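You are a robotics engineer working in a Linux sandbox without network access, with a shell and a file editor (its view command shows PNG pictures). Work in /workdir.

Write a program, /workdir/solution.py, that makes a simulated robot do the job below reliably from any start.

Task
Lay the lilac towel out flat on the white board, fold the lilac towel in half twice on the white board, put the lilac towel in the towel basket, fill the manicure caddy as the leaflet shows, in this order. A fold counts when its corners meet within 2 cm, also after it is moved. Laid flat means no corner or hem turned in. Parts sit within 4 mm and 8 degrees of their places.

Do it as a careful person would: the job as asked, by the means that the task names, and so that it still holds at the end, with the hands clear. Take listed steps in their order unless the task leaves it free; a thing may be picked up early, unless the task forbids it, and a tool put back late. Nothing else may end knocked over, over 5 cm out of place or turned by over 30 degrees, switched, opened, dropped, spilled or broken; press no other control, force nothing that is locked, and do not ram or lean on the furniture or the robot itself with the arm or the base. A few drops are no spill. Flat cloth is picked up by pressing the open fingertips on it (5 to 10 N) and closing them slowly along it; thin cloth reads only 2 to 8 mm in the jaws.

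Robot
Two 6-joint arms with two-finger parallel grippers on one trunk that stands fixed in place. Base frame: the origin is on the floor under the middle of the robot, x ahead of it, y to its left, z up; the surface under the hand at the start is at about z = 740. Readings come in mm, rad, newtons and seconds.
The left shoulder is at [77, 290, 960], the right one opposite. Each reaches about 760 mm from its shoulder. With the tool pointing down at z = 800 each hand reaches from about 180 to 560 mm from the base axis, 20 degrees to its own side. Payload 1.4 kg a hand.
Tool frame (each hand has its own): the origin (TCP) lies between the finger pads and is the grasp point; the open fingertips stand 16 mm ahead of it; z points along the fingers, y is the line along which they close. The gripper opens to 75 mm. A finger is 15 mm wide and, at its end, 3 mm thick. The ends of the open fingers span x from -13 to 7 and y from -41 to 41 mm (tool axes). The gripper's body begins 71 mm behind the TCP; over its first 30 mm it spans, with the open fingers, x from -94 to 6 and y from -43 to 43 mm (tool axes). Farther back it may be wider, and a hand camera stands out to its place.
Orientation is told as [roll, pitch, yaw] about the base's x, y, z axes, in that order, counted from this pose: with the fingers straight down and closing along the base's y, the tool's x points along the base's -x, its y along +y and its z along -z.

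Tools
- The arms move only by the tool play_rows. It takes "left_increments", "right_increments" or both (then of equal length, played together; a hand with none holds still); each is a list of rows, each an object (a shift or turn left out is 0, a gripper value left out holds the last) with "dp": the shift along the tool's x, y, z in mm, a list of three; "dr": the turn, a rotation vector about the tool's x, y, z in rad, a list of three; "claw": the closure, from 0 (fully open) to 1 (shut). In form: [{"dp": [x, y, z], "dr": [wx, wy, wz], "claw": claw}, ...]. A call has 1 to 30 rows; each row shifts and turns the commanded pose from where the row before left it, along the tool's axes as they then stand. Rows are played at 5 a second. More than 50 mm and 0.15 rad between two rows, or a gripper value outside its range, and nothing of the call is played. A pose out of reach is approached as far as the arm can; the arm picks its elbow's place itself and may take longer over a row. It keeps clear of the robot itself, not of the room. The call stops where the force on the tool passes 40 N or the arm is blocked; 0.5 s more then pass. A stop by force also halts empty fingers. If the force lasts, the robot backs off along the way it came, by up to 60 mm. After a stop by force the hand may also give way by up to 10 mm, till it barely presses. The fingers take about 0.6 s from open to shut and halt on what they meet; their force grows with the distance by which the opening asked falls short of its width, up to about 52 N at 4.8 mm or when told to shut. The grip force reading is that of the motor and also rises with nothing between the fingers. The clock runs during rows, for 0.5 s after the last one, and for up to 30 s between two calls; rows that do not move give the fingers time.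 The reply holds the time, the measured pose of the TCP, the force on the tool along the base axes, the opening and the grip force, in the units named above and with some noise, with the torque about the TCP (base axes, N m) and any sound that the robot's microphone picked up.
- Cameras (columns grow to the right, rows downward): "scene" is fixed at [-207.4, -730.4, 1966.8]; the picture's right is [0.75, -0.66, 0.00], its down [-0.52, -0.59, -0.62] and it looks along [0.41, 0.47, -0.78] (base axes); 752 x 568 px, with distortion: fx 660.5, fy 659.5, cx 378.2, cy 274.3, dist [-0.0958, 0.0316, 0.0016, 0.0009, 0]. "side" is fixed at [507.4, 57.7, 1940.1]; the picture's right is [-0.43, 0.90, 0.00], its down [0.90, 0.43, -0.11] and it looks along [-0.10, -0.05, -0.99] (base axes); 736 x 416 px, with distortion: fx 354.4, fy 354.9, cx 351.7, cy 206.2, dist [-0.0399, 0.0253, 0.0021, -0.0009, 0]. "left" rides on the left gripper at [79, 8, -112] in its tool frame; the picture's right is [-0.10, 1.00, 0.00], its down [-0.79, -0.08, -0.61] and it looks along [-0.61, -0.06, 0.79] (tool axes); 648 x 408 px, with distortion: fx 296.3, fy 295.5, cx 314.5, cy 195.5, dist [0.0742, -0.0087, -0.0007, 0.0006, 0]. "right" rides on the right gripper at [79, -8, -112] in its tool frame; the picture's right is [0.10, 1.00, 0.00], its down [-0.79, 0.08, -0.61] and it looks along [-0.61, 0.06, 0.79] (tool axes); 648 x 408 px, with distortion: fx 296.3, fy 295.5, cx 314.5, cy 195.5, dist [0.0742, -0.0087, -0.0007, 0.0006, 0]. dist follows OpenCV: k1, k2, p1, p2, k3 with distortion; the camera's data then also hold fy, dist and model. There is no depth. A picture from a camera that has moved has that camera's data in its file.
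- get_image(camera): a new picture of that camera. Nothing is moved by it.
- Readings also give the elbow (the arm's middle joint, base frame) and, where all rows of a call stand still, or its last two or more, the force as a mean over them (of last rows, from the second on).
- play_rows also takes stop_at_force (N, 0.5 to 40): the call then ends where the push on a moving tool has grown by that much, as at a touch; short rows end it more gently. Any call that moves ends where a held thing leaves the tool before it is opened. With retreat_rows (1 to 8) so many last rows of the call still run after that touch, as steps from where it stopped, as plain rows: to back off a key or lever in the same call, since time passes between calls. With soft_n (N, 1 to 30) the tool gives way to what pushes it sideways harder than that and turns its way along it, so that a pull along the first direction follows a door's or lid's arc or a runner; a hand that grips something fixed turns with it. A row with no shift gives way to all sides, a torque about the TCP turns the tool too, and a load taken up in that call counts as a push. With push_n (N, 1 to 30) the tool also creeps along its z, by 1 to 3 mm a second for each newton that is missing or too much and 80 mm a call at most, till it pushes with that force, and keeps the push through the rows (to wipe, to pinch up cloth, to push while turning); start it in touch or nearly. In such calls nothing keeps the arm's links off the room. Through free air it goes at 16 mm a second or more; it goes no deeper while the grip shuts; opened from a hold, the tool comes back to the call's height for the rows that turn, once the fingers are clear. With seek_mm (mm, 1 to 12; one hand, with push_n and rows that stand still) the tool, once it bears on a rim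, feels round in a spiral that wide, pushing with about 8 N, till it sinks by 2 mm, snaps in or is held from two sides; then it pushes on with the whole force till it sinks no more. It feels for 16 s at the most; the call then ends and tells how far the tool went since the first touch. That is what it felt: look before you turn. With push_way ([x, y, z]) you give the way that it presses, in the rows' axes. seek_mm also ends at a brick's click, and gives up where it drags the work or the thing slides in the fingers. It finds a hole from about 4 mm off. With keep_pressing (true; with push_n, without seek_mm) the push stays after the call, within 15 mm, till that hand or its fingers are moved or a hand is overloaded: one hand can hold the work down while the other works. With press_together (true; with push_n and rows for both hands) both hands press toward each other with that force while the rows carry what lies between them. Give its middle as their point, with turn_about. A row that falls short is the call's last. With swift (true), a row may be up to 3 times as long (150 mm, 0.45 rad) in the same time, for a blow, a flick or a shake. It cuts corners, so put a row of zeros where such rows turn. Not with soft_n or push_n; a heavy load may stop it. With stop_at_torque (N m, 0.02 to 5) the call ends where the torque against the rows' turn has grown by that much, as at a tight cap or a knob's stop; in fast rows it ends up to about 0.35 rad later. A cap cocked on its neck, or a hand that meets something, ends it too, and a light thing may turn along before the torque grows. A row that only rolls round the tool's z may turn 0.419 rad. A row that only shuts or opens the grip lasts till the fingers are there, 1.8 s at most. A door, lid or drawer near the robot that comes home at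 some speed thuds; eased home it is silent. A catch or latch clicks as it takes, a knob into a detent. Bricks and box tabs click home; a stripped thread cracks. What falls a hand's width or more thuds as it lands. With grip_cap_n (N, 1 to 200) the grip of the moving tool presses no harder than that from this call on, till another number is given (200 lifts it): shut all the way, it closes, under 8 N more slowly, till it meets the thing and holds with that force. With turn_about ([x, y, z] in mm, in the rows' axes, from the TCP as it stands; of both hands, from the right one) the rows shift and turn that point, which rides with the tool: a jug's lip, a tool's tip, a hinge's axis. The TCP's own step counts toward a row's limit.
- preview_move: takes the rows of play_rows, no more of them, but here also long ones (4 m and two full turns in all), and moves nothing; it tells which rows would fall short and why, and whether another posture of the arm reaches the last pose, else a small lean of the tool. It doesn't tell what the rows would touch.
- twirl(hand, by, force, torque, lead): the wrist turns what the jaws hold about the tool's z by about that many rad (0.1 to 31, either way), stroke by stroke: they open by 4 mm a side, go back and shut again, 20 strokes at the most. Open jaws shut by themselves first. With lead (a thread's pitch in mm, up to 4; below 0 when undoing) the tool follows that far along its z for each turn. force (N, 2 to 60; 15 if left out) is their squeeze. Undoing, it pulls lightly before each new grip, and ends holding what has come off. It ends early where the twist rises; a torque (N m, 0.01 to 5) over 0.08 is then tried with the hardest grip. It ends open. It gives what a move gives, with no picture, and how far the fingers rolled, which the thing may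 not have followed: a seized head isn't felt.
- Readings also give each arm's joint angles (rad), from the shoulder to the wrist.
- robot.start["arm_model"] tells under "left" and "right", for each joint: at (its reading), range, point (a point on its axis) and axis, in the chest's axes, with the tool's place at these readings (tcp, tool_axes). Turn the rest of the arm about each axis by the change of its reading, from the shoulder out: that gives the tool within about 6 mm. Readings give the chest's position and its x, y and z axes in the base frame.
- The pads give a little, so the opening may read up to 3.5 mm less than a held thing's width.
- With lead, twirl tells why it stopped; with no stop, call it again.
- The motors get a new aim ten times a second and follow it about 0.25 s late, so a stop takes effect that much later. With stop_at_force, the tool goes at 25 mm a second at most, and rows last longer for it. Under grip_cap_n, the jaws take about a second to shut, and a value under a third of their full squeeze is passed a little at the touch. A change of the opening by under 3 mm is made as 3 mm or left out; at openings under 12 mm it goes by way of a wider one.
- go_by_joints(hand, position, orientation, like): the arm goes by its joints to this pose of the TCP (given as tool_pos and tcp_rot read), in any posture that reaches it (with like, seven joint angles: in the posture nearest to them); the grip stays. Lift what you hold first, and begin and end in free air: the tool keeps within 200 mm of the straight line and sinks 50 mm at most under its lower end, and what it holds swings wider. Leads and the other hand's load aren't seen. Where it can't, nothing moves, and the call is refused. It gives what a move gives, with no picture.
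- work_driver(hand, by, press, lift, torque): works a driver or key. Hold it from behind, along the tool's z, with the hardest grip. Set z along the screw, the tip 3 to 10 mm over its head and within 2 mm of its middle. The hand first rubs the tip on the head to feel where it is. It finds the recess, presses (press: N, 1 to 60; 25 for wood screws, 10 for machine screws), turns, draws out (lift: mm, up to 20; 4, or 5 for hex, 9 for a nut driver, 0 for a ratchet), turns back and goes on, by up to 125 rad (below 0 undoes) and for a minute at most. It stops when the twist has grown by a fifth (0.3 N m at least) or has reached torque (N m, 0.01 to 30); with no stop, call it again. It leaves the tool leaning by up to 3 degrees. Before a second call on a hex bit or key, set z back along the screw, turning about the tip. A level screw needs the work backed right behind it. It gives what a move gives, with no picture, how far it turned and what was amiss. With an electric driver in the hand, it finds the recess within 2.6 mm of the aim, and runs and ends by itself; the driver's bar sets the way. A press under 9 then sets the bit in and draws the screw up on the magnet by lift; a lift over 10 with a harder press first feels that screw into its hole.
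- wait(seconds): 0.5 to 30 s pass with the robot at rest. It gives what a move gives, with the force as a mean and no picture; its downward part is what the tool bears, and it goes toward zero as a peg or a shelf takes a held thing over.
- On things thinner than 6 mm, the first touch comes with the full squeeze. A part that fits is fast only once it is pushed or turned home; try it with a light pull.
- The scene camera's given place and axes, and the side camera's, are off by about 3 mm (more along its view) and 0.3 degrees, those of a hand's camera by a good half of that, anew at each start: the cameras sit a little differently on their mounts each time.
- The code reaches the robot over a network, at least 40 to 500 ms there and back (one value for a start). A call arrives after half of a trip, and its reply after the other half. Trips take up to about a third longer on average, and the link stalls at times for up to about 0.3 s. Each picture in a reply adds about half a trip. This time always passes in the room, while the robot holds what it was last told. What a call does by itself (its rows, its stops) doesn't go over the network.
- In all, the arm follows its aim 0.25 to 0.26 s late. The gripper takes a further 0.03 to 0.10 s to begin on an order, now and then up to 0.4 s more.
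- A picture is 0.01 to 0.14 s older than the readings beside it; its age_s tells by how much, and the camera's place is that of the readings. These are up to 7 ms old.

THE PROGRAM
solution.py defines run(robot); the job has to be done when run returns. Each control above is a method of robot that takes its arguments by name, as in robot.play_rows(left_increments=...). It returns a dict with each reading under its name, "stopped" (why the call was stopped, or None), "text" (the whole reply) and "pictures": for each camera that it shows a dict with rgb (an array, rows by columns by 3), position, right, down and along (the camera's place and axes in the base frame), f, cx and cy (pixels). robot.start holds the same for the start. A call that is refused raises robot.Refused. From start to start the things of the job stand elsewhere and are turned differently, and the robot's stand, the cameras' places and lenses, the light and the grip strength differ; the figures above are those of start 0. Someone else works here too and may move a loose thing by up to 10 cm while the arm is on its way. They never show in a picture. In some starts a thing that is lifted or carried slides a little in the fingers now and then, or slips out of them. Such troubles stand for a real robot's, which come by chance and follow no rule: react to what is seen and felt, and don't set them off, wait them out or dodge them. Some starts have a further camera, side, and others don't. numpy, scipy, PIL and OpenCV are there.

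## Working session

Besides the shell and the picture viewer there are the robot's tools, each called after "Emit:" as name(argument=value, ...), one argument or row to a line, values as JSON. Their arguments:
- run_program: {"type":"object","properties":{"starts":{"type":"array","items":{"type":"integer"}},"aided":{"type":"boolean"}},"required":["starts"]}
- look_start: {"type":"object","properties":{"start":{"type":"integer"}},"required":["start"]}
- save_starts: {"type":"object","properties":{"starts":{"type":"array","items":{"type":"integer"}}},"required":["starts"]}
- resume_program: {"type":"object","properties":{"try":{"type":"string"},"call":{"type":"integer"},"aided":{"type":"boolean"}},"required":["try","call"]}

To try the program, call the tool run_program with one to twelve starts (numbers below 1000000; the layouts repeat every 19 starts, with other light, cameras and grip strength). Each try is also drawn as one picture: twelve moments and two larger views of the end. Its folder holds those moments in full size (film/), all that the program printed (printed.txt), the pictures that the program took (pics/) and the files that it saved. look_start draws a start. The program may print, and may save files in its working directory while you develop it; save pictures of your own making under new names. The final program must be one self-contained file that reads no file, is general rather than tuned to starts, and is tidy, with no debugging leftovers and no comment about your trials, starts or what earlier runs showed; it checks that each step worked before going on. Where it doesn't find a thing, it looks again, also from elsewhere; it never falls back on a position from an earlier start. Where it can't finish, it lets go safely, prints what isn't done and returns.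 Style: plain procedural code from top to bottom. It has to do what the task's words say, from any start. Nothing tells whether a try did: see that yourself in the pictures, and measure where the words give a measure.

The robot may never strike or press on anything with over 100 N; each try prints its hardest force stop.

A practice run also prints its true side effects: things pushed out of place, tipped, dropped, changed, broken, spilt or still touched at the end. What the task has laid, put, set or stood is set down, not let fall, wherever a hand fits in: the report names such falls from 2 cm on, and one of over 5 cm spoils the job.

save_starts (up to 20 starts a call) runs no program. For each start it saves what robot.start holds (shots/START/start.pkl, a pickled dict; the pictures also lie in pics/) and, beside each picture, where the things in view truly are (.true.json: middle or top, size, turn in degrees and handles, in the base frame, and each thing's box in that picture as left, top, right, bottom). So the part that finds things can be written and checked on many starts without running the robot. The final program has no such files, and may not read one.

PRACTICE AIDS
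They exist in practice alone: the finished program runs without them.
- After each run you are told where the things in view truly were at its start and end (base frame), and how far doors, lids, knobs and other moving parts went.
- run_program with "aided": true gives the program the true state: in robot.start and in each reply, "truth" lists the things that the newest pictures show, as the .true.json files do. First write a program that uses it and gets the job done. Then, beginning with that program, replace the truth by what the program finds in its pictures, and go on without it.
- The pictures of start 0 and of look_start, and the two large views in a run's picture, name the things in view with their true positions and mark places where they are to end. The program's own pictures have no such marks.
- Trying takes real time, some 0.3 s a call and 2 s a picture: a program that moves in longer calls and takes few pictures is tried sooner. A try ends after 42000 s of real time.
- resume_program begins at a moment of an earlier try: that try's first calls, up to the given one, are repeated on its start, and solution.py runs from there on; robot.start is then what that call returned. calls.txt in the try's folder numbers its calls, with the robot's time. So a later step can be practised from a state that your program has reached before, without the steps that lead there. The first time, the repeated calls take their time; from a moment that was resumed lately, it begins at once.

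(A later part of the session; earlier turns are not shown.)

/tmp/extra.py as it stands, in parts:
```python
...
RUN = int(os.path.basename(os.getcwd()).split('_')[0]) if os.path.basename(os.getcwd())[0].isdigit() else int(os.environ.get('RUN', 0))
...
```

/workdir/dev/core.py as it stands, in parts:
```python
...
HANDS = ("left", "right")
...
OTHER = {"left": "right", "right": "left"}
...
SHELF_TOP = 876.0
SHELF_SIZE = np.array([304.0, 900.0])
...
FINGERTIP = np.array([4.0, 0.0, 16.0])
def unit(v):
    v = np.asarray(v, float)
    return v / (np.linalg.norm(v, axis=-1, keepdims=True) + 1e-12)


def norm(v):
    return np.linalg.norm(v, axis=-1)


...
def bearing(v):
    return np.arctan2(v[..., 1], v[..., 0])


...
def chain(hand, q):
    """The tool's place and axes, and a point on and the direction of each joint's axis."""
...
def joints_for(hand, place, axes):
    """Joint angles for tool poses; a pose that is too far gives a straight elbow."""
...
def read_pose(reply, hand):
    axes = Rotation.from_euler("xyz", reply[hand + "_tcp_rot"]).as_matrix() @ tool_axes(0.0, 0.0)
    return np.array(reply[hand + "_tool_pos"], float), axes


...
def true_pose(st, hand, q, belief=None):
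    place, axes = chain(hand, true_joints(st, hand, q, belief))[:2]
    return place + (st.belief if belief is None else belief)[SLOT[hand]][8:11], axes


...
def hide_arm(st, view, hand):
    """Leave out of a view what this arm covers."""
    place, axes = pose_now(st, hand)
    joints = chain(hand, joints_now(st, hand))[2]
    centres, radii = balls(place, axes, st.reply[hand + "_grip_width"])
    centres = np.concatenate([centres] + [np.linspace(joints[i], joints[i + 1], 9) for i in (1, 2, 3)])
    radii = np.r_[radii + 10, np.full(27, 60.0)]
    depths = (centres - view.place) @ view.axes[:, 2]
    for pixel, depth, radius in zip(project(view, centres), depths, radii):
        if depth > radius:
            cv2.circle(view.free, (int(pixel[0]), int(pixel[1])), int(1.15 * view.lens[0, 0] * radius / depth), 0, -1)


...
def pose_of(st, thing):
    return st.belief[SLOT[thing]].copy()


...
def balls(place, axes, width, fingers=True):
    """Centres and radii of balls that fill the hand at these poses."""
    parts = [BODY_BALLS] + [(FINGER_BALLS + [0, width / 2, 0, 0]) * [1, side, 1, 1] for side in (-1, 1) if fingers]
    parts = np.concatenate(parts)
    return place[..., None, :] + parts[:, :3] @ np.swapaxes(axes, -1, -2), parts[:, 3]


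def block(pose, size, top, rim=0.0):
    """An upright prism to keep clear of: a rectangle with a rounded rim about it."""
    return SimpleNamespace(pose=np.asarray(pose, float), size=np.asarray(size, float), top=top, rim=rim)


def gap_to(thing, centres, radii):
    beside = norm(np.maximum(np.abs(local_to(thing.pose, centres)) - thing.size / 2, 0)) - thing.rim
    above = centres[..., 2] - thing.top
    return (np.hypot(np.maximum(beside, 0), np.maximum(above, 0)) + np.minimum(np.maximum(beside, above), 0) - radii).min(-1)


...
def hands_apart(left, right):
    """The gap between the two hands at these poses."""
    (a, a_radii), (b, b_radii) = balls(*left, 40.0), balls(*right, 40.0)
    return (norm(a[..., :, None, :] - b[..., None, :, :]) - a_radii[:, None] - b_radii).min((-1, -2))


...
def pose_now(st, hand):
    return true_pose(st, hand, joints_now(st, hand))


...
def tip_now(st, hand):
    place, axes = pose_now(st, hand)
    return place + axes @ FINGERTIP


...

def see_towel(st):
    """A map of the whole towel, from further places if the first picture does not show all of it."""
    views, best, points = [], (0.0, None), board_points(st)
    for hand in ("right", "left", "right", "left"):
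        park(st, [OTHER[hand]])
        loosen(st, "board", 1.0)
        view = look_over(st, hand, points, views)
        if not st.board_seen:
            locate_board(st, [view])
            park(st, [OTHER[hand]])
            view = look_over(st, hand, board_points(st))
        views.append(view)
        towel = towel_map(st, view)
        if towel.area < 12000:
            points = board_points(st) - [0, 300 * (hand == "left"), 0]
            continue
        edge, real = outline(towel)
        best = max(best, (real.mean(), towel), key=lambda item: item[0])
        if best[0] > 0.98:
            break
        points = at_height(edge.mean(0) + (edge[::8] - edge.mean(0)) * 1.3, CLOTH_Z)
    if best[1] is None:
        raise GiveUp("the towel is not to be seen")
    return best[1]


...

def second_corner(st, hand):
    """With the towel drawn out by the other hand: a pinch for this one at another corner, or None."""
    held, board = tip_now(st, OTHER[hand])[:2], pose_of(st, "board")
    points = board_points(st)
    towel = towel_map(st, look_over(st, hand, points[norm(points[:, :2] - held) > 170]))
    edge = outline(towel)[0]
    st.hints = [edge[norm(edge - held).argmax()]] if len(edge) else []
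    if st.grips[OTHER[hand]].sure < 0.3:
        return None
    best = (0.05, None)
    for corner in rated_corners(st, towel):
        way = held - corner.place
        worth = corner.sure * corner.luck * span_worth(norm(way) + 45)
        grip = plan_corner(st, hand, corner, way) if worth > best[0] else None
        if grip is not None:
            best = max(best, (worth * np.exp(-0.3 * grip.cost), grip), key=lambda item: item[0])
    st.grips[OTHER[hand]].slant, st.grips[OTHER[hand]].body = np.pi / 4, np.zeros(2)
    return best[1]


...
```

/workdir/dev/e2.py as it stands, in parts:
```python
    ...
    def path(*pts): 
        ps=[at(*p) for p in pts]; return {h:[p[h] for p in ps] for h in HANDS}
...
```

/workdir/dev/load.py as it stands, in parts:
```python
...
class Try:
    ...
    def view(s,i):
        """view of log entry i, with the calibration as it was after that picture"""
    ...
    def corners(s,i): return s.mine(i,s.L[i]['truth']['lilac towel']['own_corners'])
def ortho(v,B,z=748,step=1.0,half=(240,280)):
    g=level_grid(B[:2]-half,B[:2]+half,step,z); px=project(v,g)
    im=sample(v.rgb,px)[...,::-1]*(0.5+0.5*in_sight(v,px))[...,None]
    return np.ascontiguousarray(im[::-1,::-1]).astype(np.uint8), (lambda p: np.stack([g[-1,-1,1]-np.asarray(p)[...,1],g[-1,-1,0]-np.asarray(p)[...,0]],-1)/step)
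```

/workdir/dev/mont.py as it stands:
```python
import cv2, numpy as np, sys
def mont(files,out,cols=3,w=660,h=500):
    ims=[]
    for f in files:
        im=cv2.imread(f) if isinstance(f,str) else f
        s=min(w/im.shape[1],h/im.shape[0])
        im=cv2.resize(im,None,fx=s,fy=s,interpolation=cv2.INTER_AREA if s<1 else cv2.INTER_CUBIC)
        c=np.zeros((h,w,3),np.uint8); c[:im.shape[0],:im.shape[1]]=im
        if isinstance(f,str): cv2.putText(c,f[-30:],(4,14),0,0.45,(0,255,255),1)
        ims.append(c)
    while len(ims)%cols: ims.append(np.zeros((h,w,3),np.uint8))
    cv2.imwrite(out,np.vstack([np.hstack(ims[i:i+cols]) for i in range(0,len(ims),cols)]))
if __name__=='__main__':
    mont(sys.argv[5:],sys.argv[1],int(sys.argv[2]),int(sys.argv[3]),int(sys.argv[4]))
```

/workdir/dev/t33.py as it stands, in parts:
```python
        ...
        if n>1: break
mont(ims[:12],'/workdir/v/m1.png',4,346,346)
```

```bash
cd /workdir/runs; for k in 39 42 44 48 50 51 53 55; do echo "== $k"; grep -v "draw_out\|lay_back\|locate" 013_start$k/res.txt | sed -E "s/np\.//g; s/['\"]//g; s/ t=[0-9+]*//; s/#([0-9]+)-[0-9]+/#\1/; s/slant /s/g; s/sure //g; s/ area [0-9.]*//; s/second_corner/2nd/; s/, the commanded.*//; s/out of reach, approached as far as the arm can//; s/, /,/g; s/^ +//; s/see_towel/SEE/; s/w[0-9.]* //g" | sed -E 's/(spread_out[^[]*)\[.*/\1/' | cut -c1-130 | tr '\n' '|'; echo; done
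```

```text
== 39
SEE #0 (open 0.31,[0.19@2:67])|pinch #3 (True,[r c2[0,-5,43] 0.19 s0.8])|2nd left #12 None|SEE #17 (open 0.45,[0.22@0:119,0.58@0:39])|pinch #20 (True,[l c0[-2,-2,15] 0.58 s1.6])|2nd right #32 0.52@2:21|pinch #34 (True,[r c2[21,-4,11] 0.52 s1.6])|spread_out #41 (True,span 374,|SEE #51 (open 0.58,[0.21@2:6,0.16@0:78,0.18@0:9,0.45@3:7])|pinch #54 (True,[l c3[14,1,17] 0.45 s1.6,r c2[7,-3,12] 0.45 s0.8])|spread_out #63 (True,span 256,|SEE #71 (open 0.58,[0.87@3:3,0.30@0:3])|pinch #74 (True,[l c0[17,0,19] 0.30 s1.6])|2nd right #86 0.90@2:20|pinch #88 (True,[r c2[16,-5,10] 0.90 s1.6])|spread_out #96 (True,span 392,|SEE #106 (open 0.55,[0.27@1:3,0.22@2:3,0.63@3:5])|pinch #109 (True,[l c3[18,1,9] 0.63 s1.6,r c2[3,-3,13] 0.45 s0.8])|spread_out #118 (True,span 280,|SEE #125 (open 0.45,[0.31@3:17])|pinch #128 (True,[l c1[-55,20,32] 0.00 s0.0])|2nd right #140 None|cloth stopped Late()|
== 42
SEE #0 (open 0.31,[0.12@2:66])|pinch #2 (True,[r c2[-1,1,43] 0.12 s0.8])|2nd left #12 None|SEE #17 (open 0.5,[0.65@0:2])|pinch #20 (True,[l c0[12,-2,6] 0.65 s1.6])|2nd right #32 0.45@2:9|pinch #34 (True,[r c2[20,-1,3] 0.45 s0.8])|spread_out #41 (True,span 375,|SEE #50 (open 0.59,[0.15@1:3,0.45@3:2])|!! call 60 pinch None [left hand : ro1 (ro1: the arm would meet the robots body; short by 4.0 mm and 0.017 rad)]|!! call 61 pinch None [left hand : ro1 (ro1: the arm would meet the robots body; short by 22.0 mm and 0.07 rad)]|pinch #53 (True,[l c3[-12,-8,49] 0.45 s1.6])|2nd right #65 0.42@3:19|pinch #67 (True,[r c3[16,3,3] 0.42 s1.6])|spread_out #75 (True,span 393,|SEE #88 (open 0.28,[])|pinch #95 (True,[l c1[-24,15,45] 0.09 s0.8])|2nd right #105 None|SEE #110 (open 0.61,[0.86@3:1,0.28@1:47])|pinch #113 (True,[l c3[-11,-3,20] 0.86 s1.6])|2nd right #124 0.72@1:18|pinch #126 (True,[r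 c1[16,-1,12] 0.72 s1.6])|spread_out #133 (True,span 406,|cloth stopped Late()|
== 44
SEE #0 (open 0.31,[])|pinch #3 (True,[r c2[-3,-1,46] 0.09 s0.8])|2nd left #12 None|SEE #17 (open 0.46,[0.34@0:129,0.25@0:39])|pinch #20 (True,[l c0[36,9,5] 0.45 s0.8])|2nd right #30 0.45@2:0|pinch #32 (True,[r c2[-5,-2,3] 0.45 s0.8])|spread_out #39 (True,span 406,|SEE #49 (open 0.48,[0.38@1:2,0.65@3:4])|pinch #52 (True,[l c3[-17,-2,13] 0.65 s1.6])|2nd right #64 0.58@2:20|pinch #66 (True,[r c2[24,3,14] 0.58 s1.6])|spread_out #73 (True,span 242,|SEE #81 (open 0.72,[0.11@1:32,0.47@2:52])|pinch #84 (True,[r c2[7,15,35] 0.47 s1.6])|2nd left #93 0.08@0:75|pinch #95 (True,[l c0[-20,14,25] 0.08 s0.8])|spread_out #102 (True,span 320,|SEE #111 (open 0.54,[0.59@3:1])|pinch #114 (True,[l c3[21,-1,15] 0.59 s1.6,r c2[-3,-1,-5] 0.45 s0.8])|spread_out #123 (True,span 256,|cloth stopped Late()|
== 48
SEE #0 (open 0.32,[0.42@2:67])|pinch #3 (True,[r c2[-30,-11,31] 0.42 s1.6])|2nd left #12 0.82@0:19|pinch #14 (True,[l c0[22,-3,13] 0.82 s1.6])|spread_out #21 (True,span 326,|SEE #29 (open 0.55,[0.55@1:5,0.14@2:53])|pinch #32 (True,[l c1[7,1,-17] 0.55 s1.6])|2nd right #43 0.45@3:3|pinch #45 (True,[r c3[1,-1,17] 0.45 s0.8])|spread_out #53 (True,span 393,|SEE #64 (open 0.43,[0.50@2:2])|pinch #67 (True,[l c2[22,-3,12] 0.50 s1.6,r c3[-11,0,-11] 0.45 s0.8])|spread_out #75 (True,span 238,|SEE #82 (open 0.77,[])|pinch #85 (True,[r c3[20,0,-11] 0.45 s0.8])|2nd left #94 0.45@1:9|pinch #96 (True,[l c1[4,0,14] 0.45 s0.8])|spread_out #103 (True,span 365,|SEE #113 (open 0.38,[0.19@2:36])|pinch #116 (True,[l c2[2,-2,18] 0.19 s0.8])|2nd right #127 None|cloth stopped Late()|
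== 50
SEE #0 (open 0.32,[0.16@2:68])|pinch #3 (True,[r c2[8,8,45] 0.16 s0.8])|2nd left #13 None|SEE #18 (open 0.5,[0.13@2:33,0.18@2:23,0.32@3:3,0.53@0:5])|pinch #21 (True,[l c0[16,-4,19] 0.53 s1.6])|2nd right #33 0.92@2:19|pinch #35 (True,[r c2[15,-4,1] 0.92 s1.6])|spread_out #42 (True,span 400,|SEE #53 (open 0.59,[0.47@1:1,0.18@2:5,0.81@3:2])|pinch #56 (True,[l c3[-12,-5,22] 0.81 s1.6])|2nd right #68 0.39@2:26|pinch #70 (True,[r c2[24,6,-16] 0.39 s1.6])|spread_out #77 (True,span 233,|SEE #86 (open 0.81,[0.26@1:43,0.33@2:52,0.56@3:20,0.98@0:0])|pinch #89 (True,[l c0[14,-4,9] 0.98 s1.6,r c1[26,-2,-15] 0.26 s0.8])|spread_out #98 (True,span 201,|SEE #106 (open 0.63,[0.11@1:34])|pinch #109 (False,[l c3[22,-11,48] 0.03 s0.8])|SEE #112 (open 0.63,[0.17@1:34,0.21@1:16])|pinch #115 (True,[l c3[74,-28,-24] 0.00 s0.0])|2nd right #127 None|SEE #132 (open 0.39,[0.22@1:4,0.10@1:125])|pinch #135 (True,[r c1[6,-3,8] 0.45 s0.8])|2nd left #144 0.45@3:8|pinch #146 (True,[l c3[-5,-1,8] 0.45 s0.8])|spread_out #153 (True,span 354,|cloth stopped Late()|
== 51
SEE #0 (open 0.31,[0.13@2:65])|pinch #3 (True,[r c2[-4,-3,48] 0.13 s0.8])|2nd left #12 None|SEE #17 (open 0.41,[0.11@2:33,0.11@1:5])|pinch #20 (True,[l c0[26,-6,37] 0.45 s0.8])|2nd right #30 0.95@2:20|pinch #32 (True,[r c2[15,-1,0] 0.95 s1.6])|spread_out #39 (True,span 391,|SEE #49 (open 0.46,[0.21@1:2,0.11@2:10])|pinch #52 (True,[r c2[-1,1,-6] 0.45 s0.8])|2nd left #61 0.45@0:1|pinch #63 (True,[l c0[3,1,16] 0.45 s0.8])|spread_out #71 (True,span 407,|SEE #83 (open 0.58,[0.36@1:2,0.16@3:23])|pinch #86 (True,[r c2[-1,-1,-24] 0.45 s0.8])|2nd left #95 0.45@0:58|pinch #97 (True,[l c3[47,-20,-2] 0.45 s0.8])|spread_out #104 (True,span 270,|SEE #112 (open 0.4,[0.22@3:111,0.55@3:78])|pinch #115 (True,[l c3[43,16,-5] 0.55 s1.6])|2nd right #125 0.84@1:18|pinch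 #127 (True,[r c1[22,-2,13] 0.84 s1.6])|spread_out #135 (True,span 397,|cloth stopped Late()|
== 53
SEE #0 (open 0.31,[0.11@2:68])|pinch #3 (True,[l c3[29,3,3] 0.04 s0.8])|2nd right #13 None|SEE #18 (open 0.4,[0.29@2:77,0.20@0:4])|pinch #21 (True,[l c1[0,1,12] 0.45 s0.8])|2nd right #32 0.27@2:2|pinch #34 (True,[r c2[0,1,17] 0.27 s0.8])|spread_out #41 (True,span 214,|SEE #50 (open 0.99,[0.74@3:2,0.70@2:5,0.48@1:9,0.35@0:5])|shape_of #53 (None,{size: 4.6,bent: 5.0,off: 1.3},[[-227,118,1],[132,139,7],[151,-124,13],[-203,-159,-2]])|!! call 57 pinch stopped in ro15 (left hand): the arm was blocked (arm near the other arm); the commanded pose is nothe measured o|pinch #56 (False,[l c3[60,-70,93] 0.74 s1.6,r c2[21,10,108] 0.70 s1.6])|SEE #57 (open 0.99,[0.69@3:2,0.73@2:4,0.70@1:9,0.35@0:4])|shape_of #62 (None,{size: 4.6,bent: 5.3,off: 1.3},[[-227,118,1],[132,139,7],[151,-124,13],[-203,-159,-2]])|!! call 66 pinch stopped in ro15 (left hand): the arm was blocked (arm near the other arm); the commanded pose is nothe measured o|pinch #65 (False,[l c3[60,-66,91] 0.69 s1.6,r c2[22,14,106] 0.73 s1.6])|SEE #66 (open 0.99,[0.77@3:2,0.63@2:14,0.55@1:7,0.86@0:5])|shape_of #74 (None,{size: 4.6,bent: 5.3,off: 1.3},[[-227,118,1],[132,139,7],[151,-124,13],[-203,-159,-2]])|pinch #76 (True,[l c0[13,3,2] 0.86 s1.6,r c3[19,0,17] 0.77 s1.6])|spread_out #84 (True,span 253,|SEE #92 (open 1.0,[0.60@3:0,0.56@2:4,0.42@1:12,0.28@0:7])|shape_of #95 (None,{size: 4.4,off: 1.2},[[-140,148,12],[217,136,-1],[209,-139,4],[-155,-119,3]])|pinch #98 (True,[l c3[21,-110,34] 0.00 s0.0])|2nd right #109 None|SEE #114 (open 0.45,[0.68@2:1])|pinch #117 (True,[l c2[-7,-4,19] 0.68 s1.6])|2nd right #129 0.11@3:16|pinch #131 (True,[r c3[15,0,-24] 0.11 s0.8])|spread_out #138 (True,span 255,|cloth stopped Late()|
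== 55
SEE #0 (open 0.31,[0.14@2:66])|pinch #2 (True,[r c2[0,2,44] 0.14 s0.8])|2nd left #11 None|SEE #16 (open 0.43,[0.16@0:40])|pinch #19 (False,[l c0[21,-14,84] 0.45 s0.8])|SEE #22 (open 0.43,[0.13@3:12,0.16@0:38])|pinch #25 (False,[l c0[22,-11,84] 0.45 s0.8])|SEE #28 (open 0.43,[0.12@3:12,0.16@0:40])|pinch #31 (False,[l c0[22,-14,85] 0.45 s0.8])|SEE #34 (open 0.43,[0.10@0:42])|pinch #37 (False,[l c3[3,7,53] 0.08 s0.8])|SEE #40 (open 0.43,[0.11@0:42])|pinch #43 (True,[l c3[5,90,28] 0.00 s0.0])|2nd right #54 None|SEE #59 (open 0.28,[0.33@3:2,0.24@1:171])|pinch #62 (True,[l c3[-5,-4,5] 0.45 s1.6])|2nd right #73 0.45@1:19|pinch #75 (True,[r c1[-6,-1,16] 0.45 s0.8])|spread_out #82 (True,span 404,|SEE #93 (open 0.54,[0.12@1:21,0.86@0:1])|pinch #96 (True,[l c3[-6,-3,-9] 0.45 s0.8,r c0[24,5,16] 0.86 s1.6])|spread_out #105 (True,span 175,|SEE #112 (open 0.69,[0.24@1:49,0.27@0:32,0.29@3:14])|pinch #115 (True,[r c0[-17,1,10] 0.45 s0.8])|2nd left #124 0.45@2:13|pinch #126 (True,[l c2[2,0,-3] 0.45 s0.8])|spread_out #134 (True,span 402,|cloth stopped Late()|
```

```bash
cd /workdir; cat > dev/states.py <<'E'
from load import *
# states.py RUN N [starts...] : the towel at each survey
run=sys.argv[1]; ims=[]; n=int(sys.argv[2]); only=[int(a) for a in sys.argv[3:]]
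for d in sorted(glob.glob(f'/workdir/runs/{run}_start*'),key=lambda d:int(d.split('start')[-1])):
    T=Try(d); row=[]
    if only and T.k not in only: continue
    for i in T.shots:
        l=T.L[i]
        if l['kw']['camera'] in HANDS and l['tag'].startswith('see_towel') and not (i+1<len(T.L) and T.L[i+1]['tag'].startswith('see_towel')):
            v=T.view(i); im,to=ortho(v,pose_of(T.st,'board'),step=2.0)
            for m,p in enumerate(T.corners(i)): u=tuple(np.int32(to(p))); cv2.circle(im,u,2,(0,200,0),1); cv2.putText(im,str(m),u,0,0.5,(0,100,0),2)
            cv2.putText(im,'%d #%d'%(T.k,i+1),(3,14),0,0.5,(0,0,200),1); row.append(im)
    ims+=(row+[np.zeros((10,10,3),np.uint8)]*n)[:n]
mont(ims,'/workdir/v/m1.png',n,250,214)
E
cd dev; python3 states.py 013 7 38 39 42 44 48 50 51
```

```text
(no output)
```

View /workdir/v/m1.png

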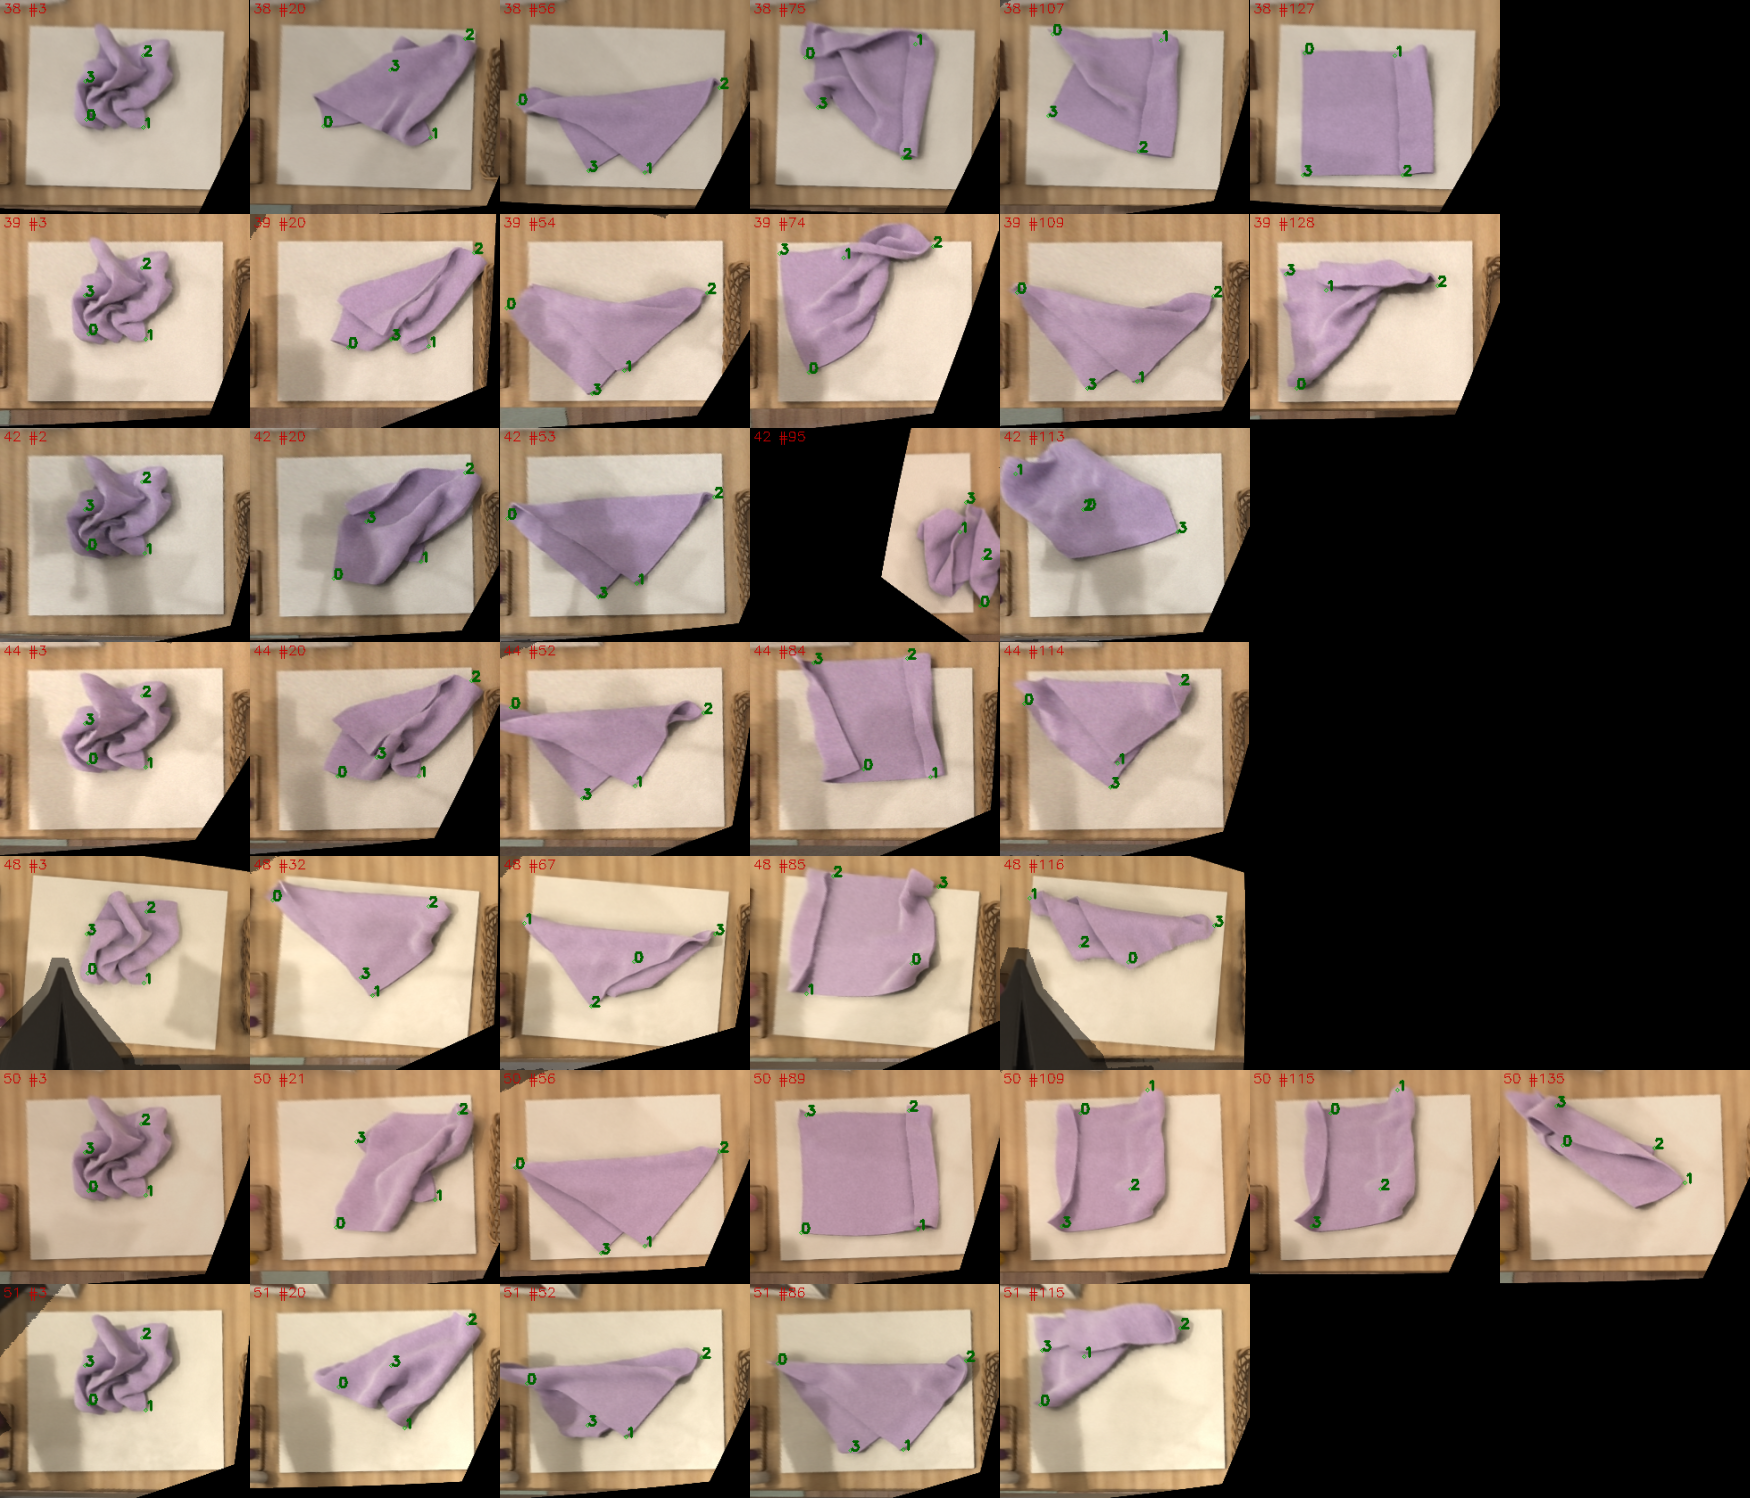

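```bash
cd /workdir/dev; cat > t34.py <<'E'
from load import *
for d in sorted(glob.glob('/workdir/runs/%s_start*'%sys.argv[1]))[:9]:
    T=Try(d); st=T.st; row=[]
    for i,l in enumerate(T.L):
        if l['tag']!='spread_out' or 't' not in l['r']:
            if row: print(T.k,i,held,' '.join(row)); row=[]
            continue
        st.belief=l['belief']; st.seen_at=l['seen_at']; st.reply=l['r']
        tips={h:tip_now(st,h) for h in HANDS}
        if abs(tips['left'][2]-1080)>40 or len(l['kw']['left_increments'])>8: continue
        aim={h:(lambda p,R:p+R@FINGERTIP)(*true_pose(st,h,l['aim'][h])) for h in HANDS}
        C=T.corners(i); k=[norm(C-tips[h]).argmin() for h in HANDS]; held='%d-%d'%tuple(k)
        u=unit(tips['left']-tips['right']); span=norm(tips['left']-tips['right'])
        row.append('[%d lag%d F%.1f]'%(span,norm(aim['left']-aim['right'])-span,(np.array(l['r']['right_force'])-l['r']['left_force'])@u/2))
E
python3 t34.py 013
```

```text
38 51 0-2 [333 lag3 F1.3] [356 lag5 F1.0] [380 lag4 F1.2] [404 lag6 F1.4] [424 lag11 F1.8] [440 lag21 F2.7]
38 70 0-1 [229 lag12 F-0.2] [251 lag37 F3.4]
38 102 0-1 [236 lag41 F4.8]
38 122 3-2 [257 lag5 F2.2] [265 lag22 F2.7]
39 49 0-2 [318 lag4 F1.3] [340 lag9 F0.7] [358 lag17 F3.1] [372 lag29 F3.6]
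39 69 3-2 [247 lag18 F1.9] [272 lag42 F4.9]
39 104 0-2 [331 lag5 F1.2] [353 lag9 F2.2] [374 lag12 F2.0] [393 lag20 F2.3]
39 123 3-2 [254 lag2 F1.1] [286 lag17 F1.2]
41 49 0-3 [229 lag4 F-0.2] [236 lag18 F1.6]
41 90 1-3 [291 lag0 F0.9] [332 lag4 F-0.4] [355 lag6 F1.1] [379 lag9 F1.0] [402 lag11 F2.4] [419 lag20 F2.9]
41 110 1-0 [323 lag1 F0.8] [334 lag14 F2.9] [339 lag36 F2.4]
42 48 0-2 [332 lag4 F1.4] [354 lag6 F-0.1] [375 lag14 F1.5] [390 lag23 F2.7]
42 86 3-3 [290 lag4 F0.7] [316 lag3 F1.4] [341 lag3 F-0.5] [366 lag2 F0.7] [391 lag3 F0.4] [415 lag4 F1.0] [440 lag3 F1.1] [467 lag0 F0.6]
42 142 3-1 [332 lag5 F0.9] [358 lag3 F-0.3] [380 lag7 F0.8] [405 lag8 F0.7] [427 lag11 F1.7] [448 lag16 F2.5]
44 47 0-2 [331 lag5 F0.8] [357 lag4 F1.6] [380 lag8 F1.3] [403 lag11 F1.8] [419 lag19 F2.5]
44 79 3-2 [247 lag34 F4.0]
44 109 0-2 [245 lag4 F0.0] [289 lag9 F2.2] [311 lag14 F1.6] [327 lag22 F2.2]
44 129 3-2 [253 lag16 F3.7] [261 lag36 F4.5]
46 50 0-2 [328 lag10 F0.6] [349 lag12 F2.8] [366 lag21 F0.5]
46 70 0-3 [237 lag5 F0.7] [248 lag20 F3.6]
47 50 0-2 [332 lag4 F1.2] [356 lag6 F1.0] [382 lag4 F1.3] [405 lag5 F0.6] [428 lag9 F1.7] [447 lag16 F2.5]
47 87 1-1 [292 lag0 F0.5] [335 lag1 F0.2] [358 lag2 F0.1] [385 lag0 F0.9] [409 lag2 F0.3] [432 lag4 F0.8] [459 lag2 F1.3]
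48 27 0-2 [285 lag6 F0.6] [323 lag14 F2.0] [339 lag25 F2.9]
48 62 1-3 [331 lag7 F0.3] [355 lag6 F1.0] [380 lag8 F1.1] [401 lag12 F1.3] [419 lag19 F2.2]
48 80 2-3 [249 lag42 F4.5]
48 111 1-3 [328 lag9 F0.9] [350 lag11 F1.6] [369 lag19 F2.3]
50 51 0-2 [335 lag2 F1.4] [360 lag3 F1.4] [380 lag8 F1.5] [400 lag14 F2.5] [414 lag25 F3.5]
50 84 3-2 [222 lag19 F2.5] [243 lag48 F4.5]
50 104 0-1 [205 lag28 F3.5] [221 lag65 F7.7]
50 161 3-1 [287 lag3 F0.0] [330 lag8 F1.7] [349 lag15 F2.5] [364 lag25 F2.9]
```

```bash
cd /workdir/runs; python3 - <<'E'
import re,glob,os
for d in sorted(glob.glob('013_start*')):
    ts={int(re.search(r'_(\d+)s',f).group(1)):f for f in glob.glob(d+'/film/*.png')}
    for l in open(d+'/res.txt'):
        m=re.match(r'\s*spread_out #(\d+)-\d+ t=(\d+)\+(\d+) \((\w+), .span (\d+)',l)
        if m and int(m[5])<300:
            a,b=int(m[2]),int(m[2])+int(m[3])
            print(d[-2:],m[1],a,b,m[5],[f for t,f in ts.items() if a<=t<=b+3])
E
```

```text
38 64 157 177 237 ['013_start38/film/07_177s.png']
38 96 239 260 232 ['013_start38/film/09_258s.png']
38 116 288 306 255 []
39 63 163 185 256 []
39 118 311 331 280 []
41 41 104 138 223 ['013_start41/film/05_118s.png']
41 65 175 180 207 []
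44 73 187 218 242 ['013_start44/film/08_202s.png']
44 123 329 352 256 []
46 64 167 188 238 ['013_start46/film/07_174s.png']
46 135 350 360 174 []
46 137 360 365 129 []
46 138 365 368 107 []
48 75 197 217 238 ['013_start48/film/08_216s.png']
50 77 190 220 233 ['013_start50/film/07_196s.png']
50 98 254 275 201 []
51 104 249 268 270 ['013_start51/film/09_253s.png']
53 41 102 124 214 ['013_start53/film/05_117s.png']
53 84 201 220 253 ['013_start53/film/08_213s.png']
53 138 342 363 255 []
55 105 278 299 175 []
```

```bash
cd /workdir/dev; python3 - <<'E'
from load import *
ims=[]
for k,i in ((39,54),(39,109),(48,67),(44,114),(38,56),(41,96)):
    T=Try('/workdir/runs/013_start%d'%k)
    j=[s for s in T.shots if s>=i-1][:3]
    v=T.view(j[0]); im,to=ortho(v,pose_of(T.st,'board'),step=1.2,half=(210,270))
    # pinch poses
    n=[m for m in range(j[2],len(T.L)) if T.L[m]['tag']!='pinch'][0]
    for m,col in ((n-3,(255,0,0)),(n-2,(0,0,255))):
        l=T.L[m]; T.st.belief=l['belief']; T.st.seen_at=l['seen_at']; T.st.reply=l['r']
        for h in HANDS:
            p,R=pose_now(T.st,h); w=l['r'][h+'_grip_width']
            for s in (-1,1):
                a,b=[tuple(np.int32(to(p+R@[x,s*w/2,16]))) for x in (-8,8)]; cv2.line(im,a,b,col,1)
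            cv2.line(im,tuple(np.int32(to(p+R@[0,0,16]))),tuple(np.int32(to(p+R@[25,0,16]))),(0,160,0),1)
    for m,p in enumerate(T.corners(j[0])): u=tuple(np.int32(to(p))); cv2.circle(im,u,2,(0,200,0),1); cv2.putText(im,str(m),u,0,0.5,(0,100,0),1)
    cv2.putText(im,'%d #%d'%(k,i),(3,14),0,0.5,(0,0,200),1); ims.append(im)
    for m in range(n-1,n+4):
        l=T.L[m]; T.st.belief=l['belief']; T.st.seen_at=l['seen_at']; T.st.reply=l['r']
        print(k,m+1,l['tag'][:6],[(tip_now(T.st,h).round().astype(int).tolist(),round(np.degrees(bearing(-pose_now(T.st,h)[1][:,0])))) for h in HANDS],T.corners(m).round().astype(int).tolist()) if k in (39,41) and m in (n-1,n+1) else 0
mont(ims,'/workdir/v/m1.png',3,450,350)
E
python3 -c "
from mont import *
mont(['../runs/013_start44/film/08_202s.png','../runs/013_start50/film/07_196s.png','../runs/013_start46/film/07_174s.png','../runs/013_start51/film/09_253s.png'],'/workdir/v/m2.png',2,700,500)"
```

```text
39 63 pinch [([267, 54, 780], -48), ([449, -178, 772], 29)] [[425, 231, 748], [294, -26, 782], [448, -183, 775], [262, 62, 778]]
39 65 spread [([424, 112, 1078], 89), ([428, -135, 1080], 47)] [[345, 82, 850], [440, 45, 971], [423, -137, 1083], [422, 103, 1080]]
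39 118 pinch [([285, 49, 781], -57), ([438, -193, 773], 32)] [[458, 214, 758], [271, -42, 754], [440, -196, 776], [277, 62, 786]]
39 120 spread [([426, 116, 1077], 90), ([428, -138, 1076], 48)] [[416, 187, 867], [394, 82, 1028], [426, -139, 1080], [422, 101, 1085]]
41 104 pinch [([559, 120, 770], -128), ([396, -141, 774], 60)] [[383, -157, 777], [562, 130, 782], [428, -28, 753], [570, -302, 754]]
41 106 spread [([467, 95, 1079], -91), ([462, -229, 1077], 93)] [[457, -246, 1077], [458, 104, 1087], [455, 93, 815], [468, -270, 841]]
```

View /workdir/v/m1.png

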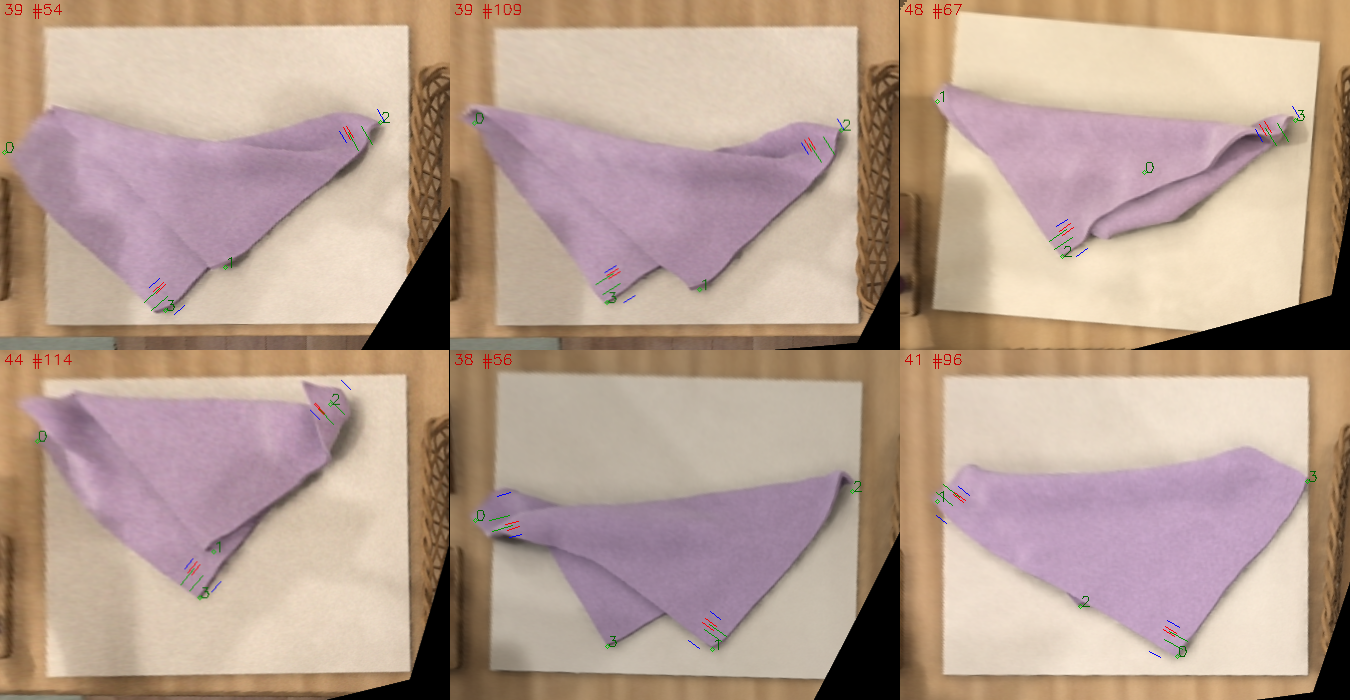

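```bash
cd /workdir/dev; cat > t35.py <<'E'
from load import *
import re
ok=[]
for d in sorted(glob.glob('/workdir/runs/0*_start*')):
    if not os.path.exists(d+'/log.pkl'): continue
    try: L=pickle.load(open(d+'/log.pkl','rb'))
    except Exception: continue
    for l in L:
        r=l['r']
        if 'left_tool_pos' not in r: continue
        txt=r.get('text','')
        for h in HANDS:
            p,R=read_pose(r,h); q=joints_for(h,p,R); J=chain(h,q)[2]
            c,rad=balls(p,R,r[h+'_grip_width'])
            shelf=gap_to(block([0,0,0],SHELF_SIZE,SHELF_TOP),c,rad); trunk=gap_to(block([0,0,0],(0,0),2000,70),c,rad)
            m=re.search(h+r" hand out of reach.*would meet the (robot's body|other arm)",txt) or re.search(h+r" hand\): the arm was blocked \(arm near the (other arm)",txt)
            if m:
                o=OTHER[h]; po,Ro=read_pose(r,o); Jo=chain(o,joints_for(o,po,Ro))[2]
                A=np.concatenate([np.linspace(J[i],J[i+1],9) for i in (1,2,3)]+[np.linspace(J[4],p,9)]); B=np.concatenate([np.linspace(Jo[i],Jo[i+1],9) for i in (1,2,3)]+[np.linspace(Jo[4],po,9)])
                D=norm(A[:,None]-B[None]); a,b=np.unravel_index(D.argmin(),D.shape)
                print(d[-11:],l['n'],h,m[1],p.round(),'q',np.round(q,2).tolist(),'wrist',J[3].round(),'shelf %.0f trunk %.0f'%(shelf,trunk),('hands %.0f axes %.0f at %d,%d'%(hands_apart((p,R),(po,Ro)),D.min(),a,b)) if 'other' in m[1] else '')
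            elif p[2]<800: ok.append((shelf,trunk,*p,*J[3]))
ok=np.array(ok); print(ok[np.argsort(ok[:,0])[:8]].round()); print(ok[np.argsort(ok[:,1])[:4]].round())
E
python3 t35.py | cut -c1-210
```

```text
Traceback (most recent call last):
  File "/workdir/dev/t35.py", line 9, in <module>
    r=l['r']
      ~^^^^^
TypeError: tuple indices must be integers or slices, not str
```

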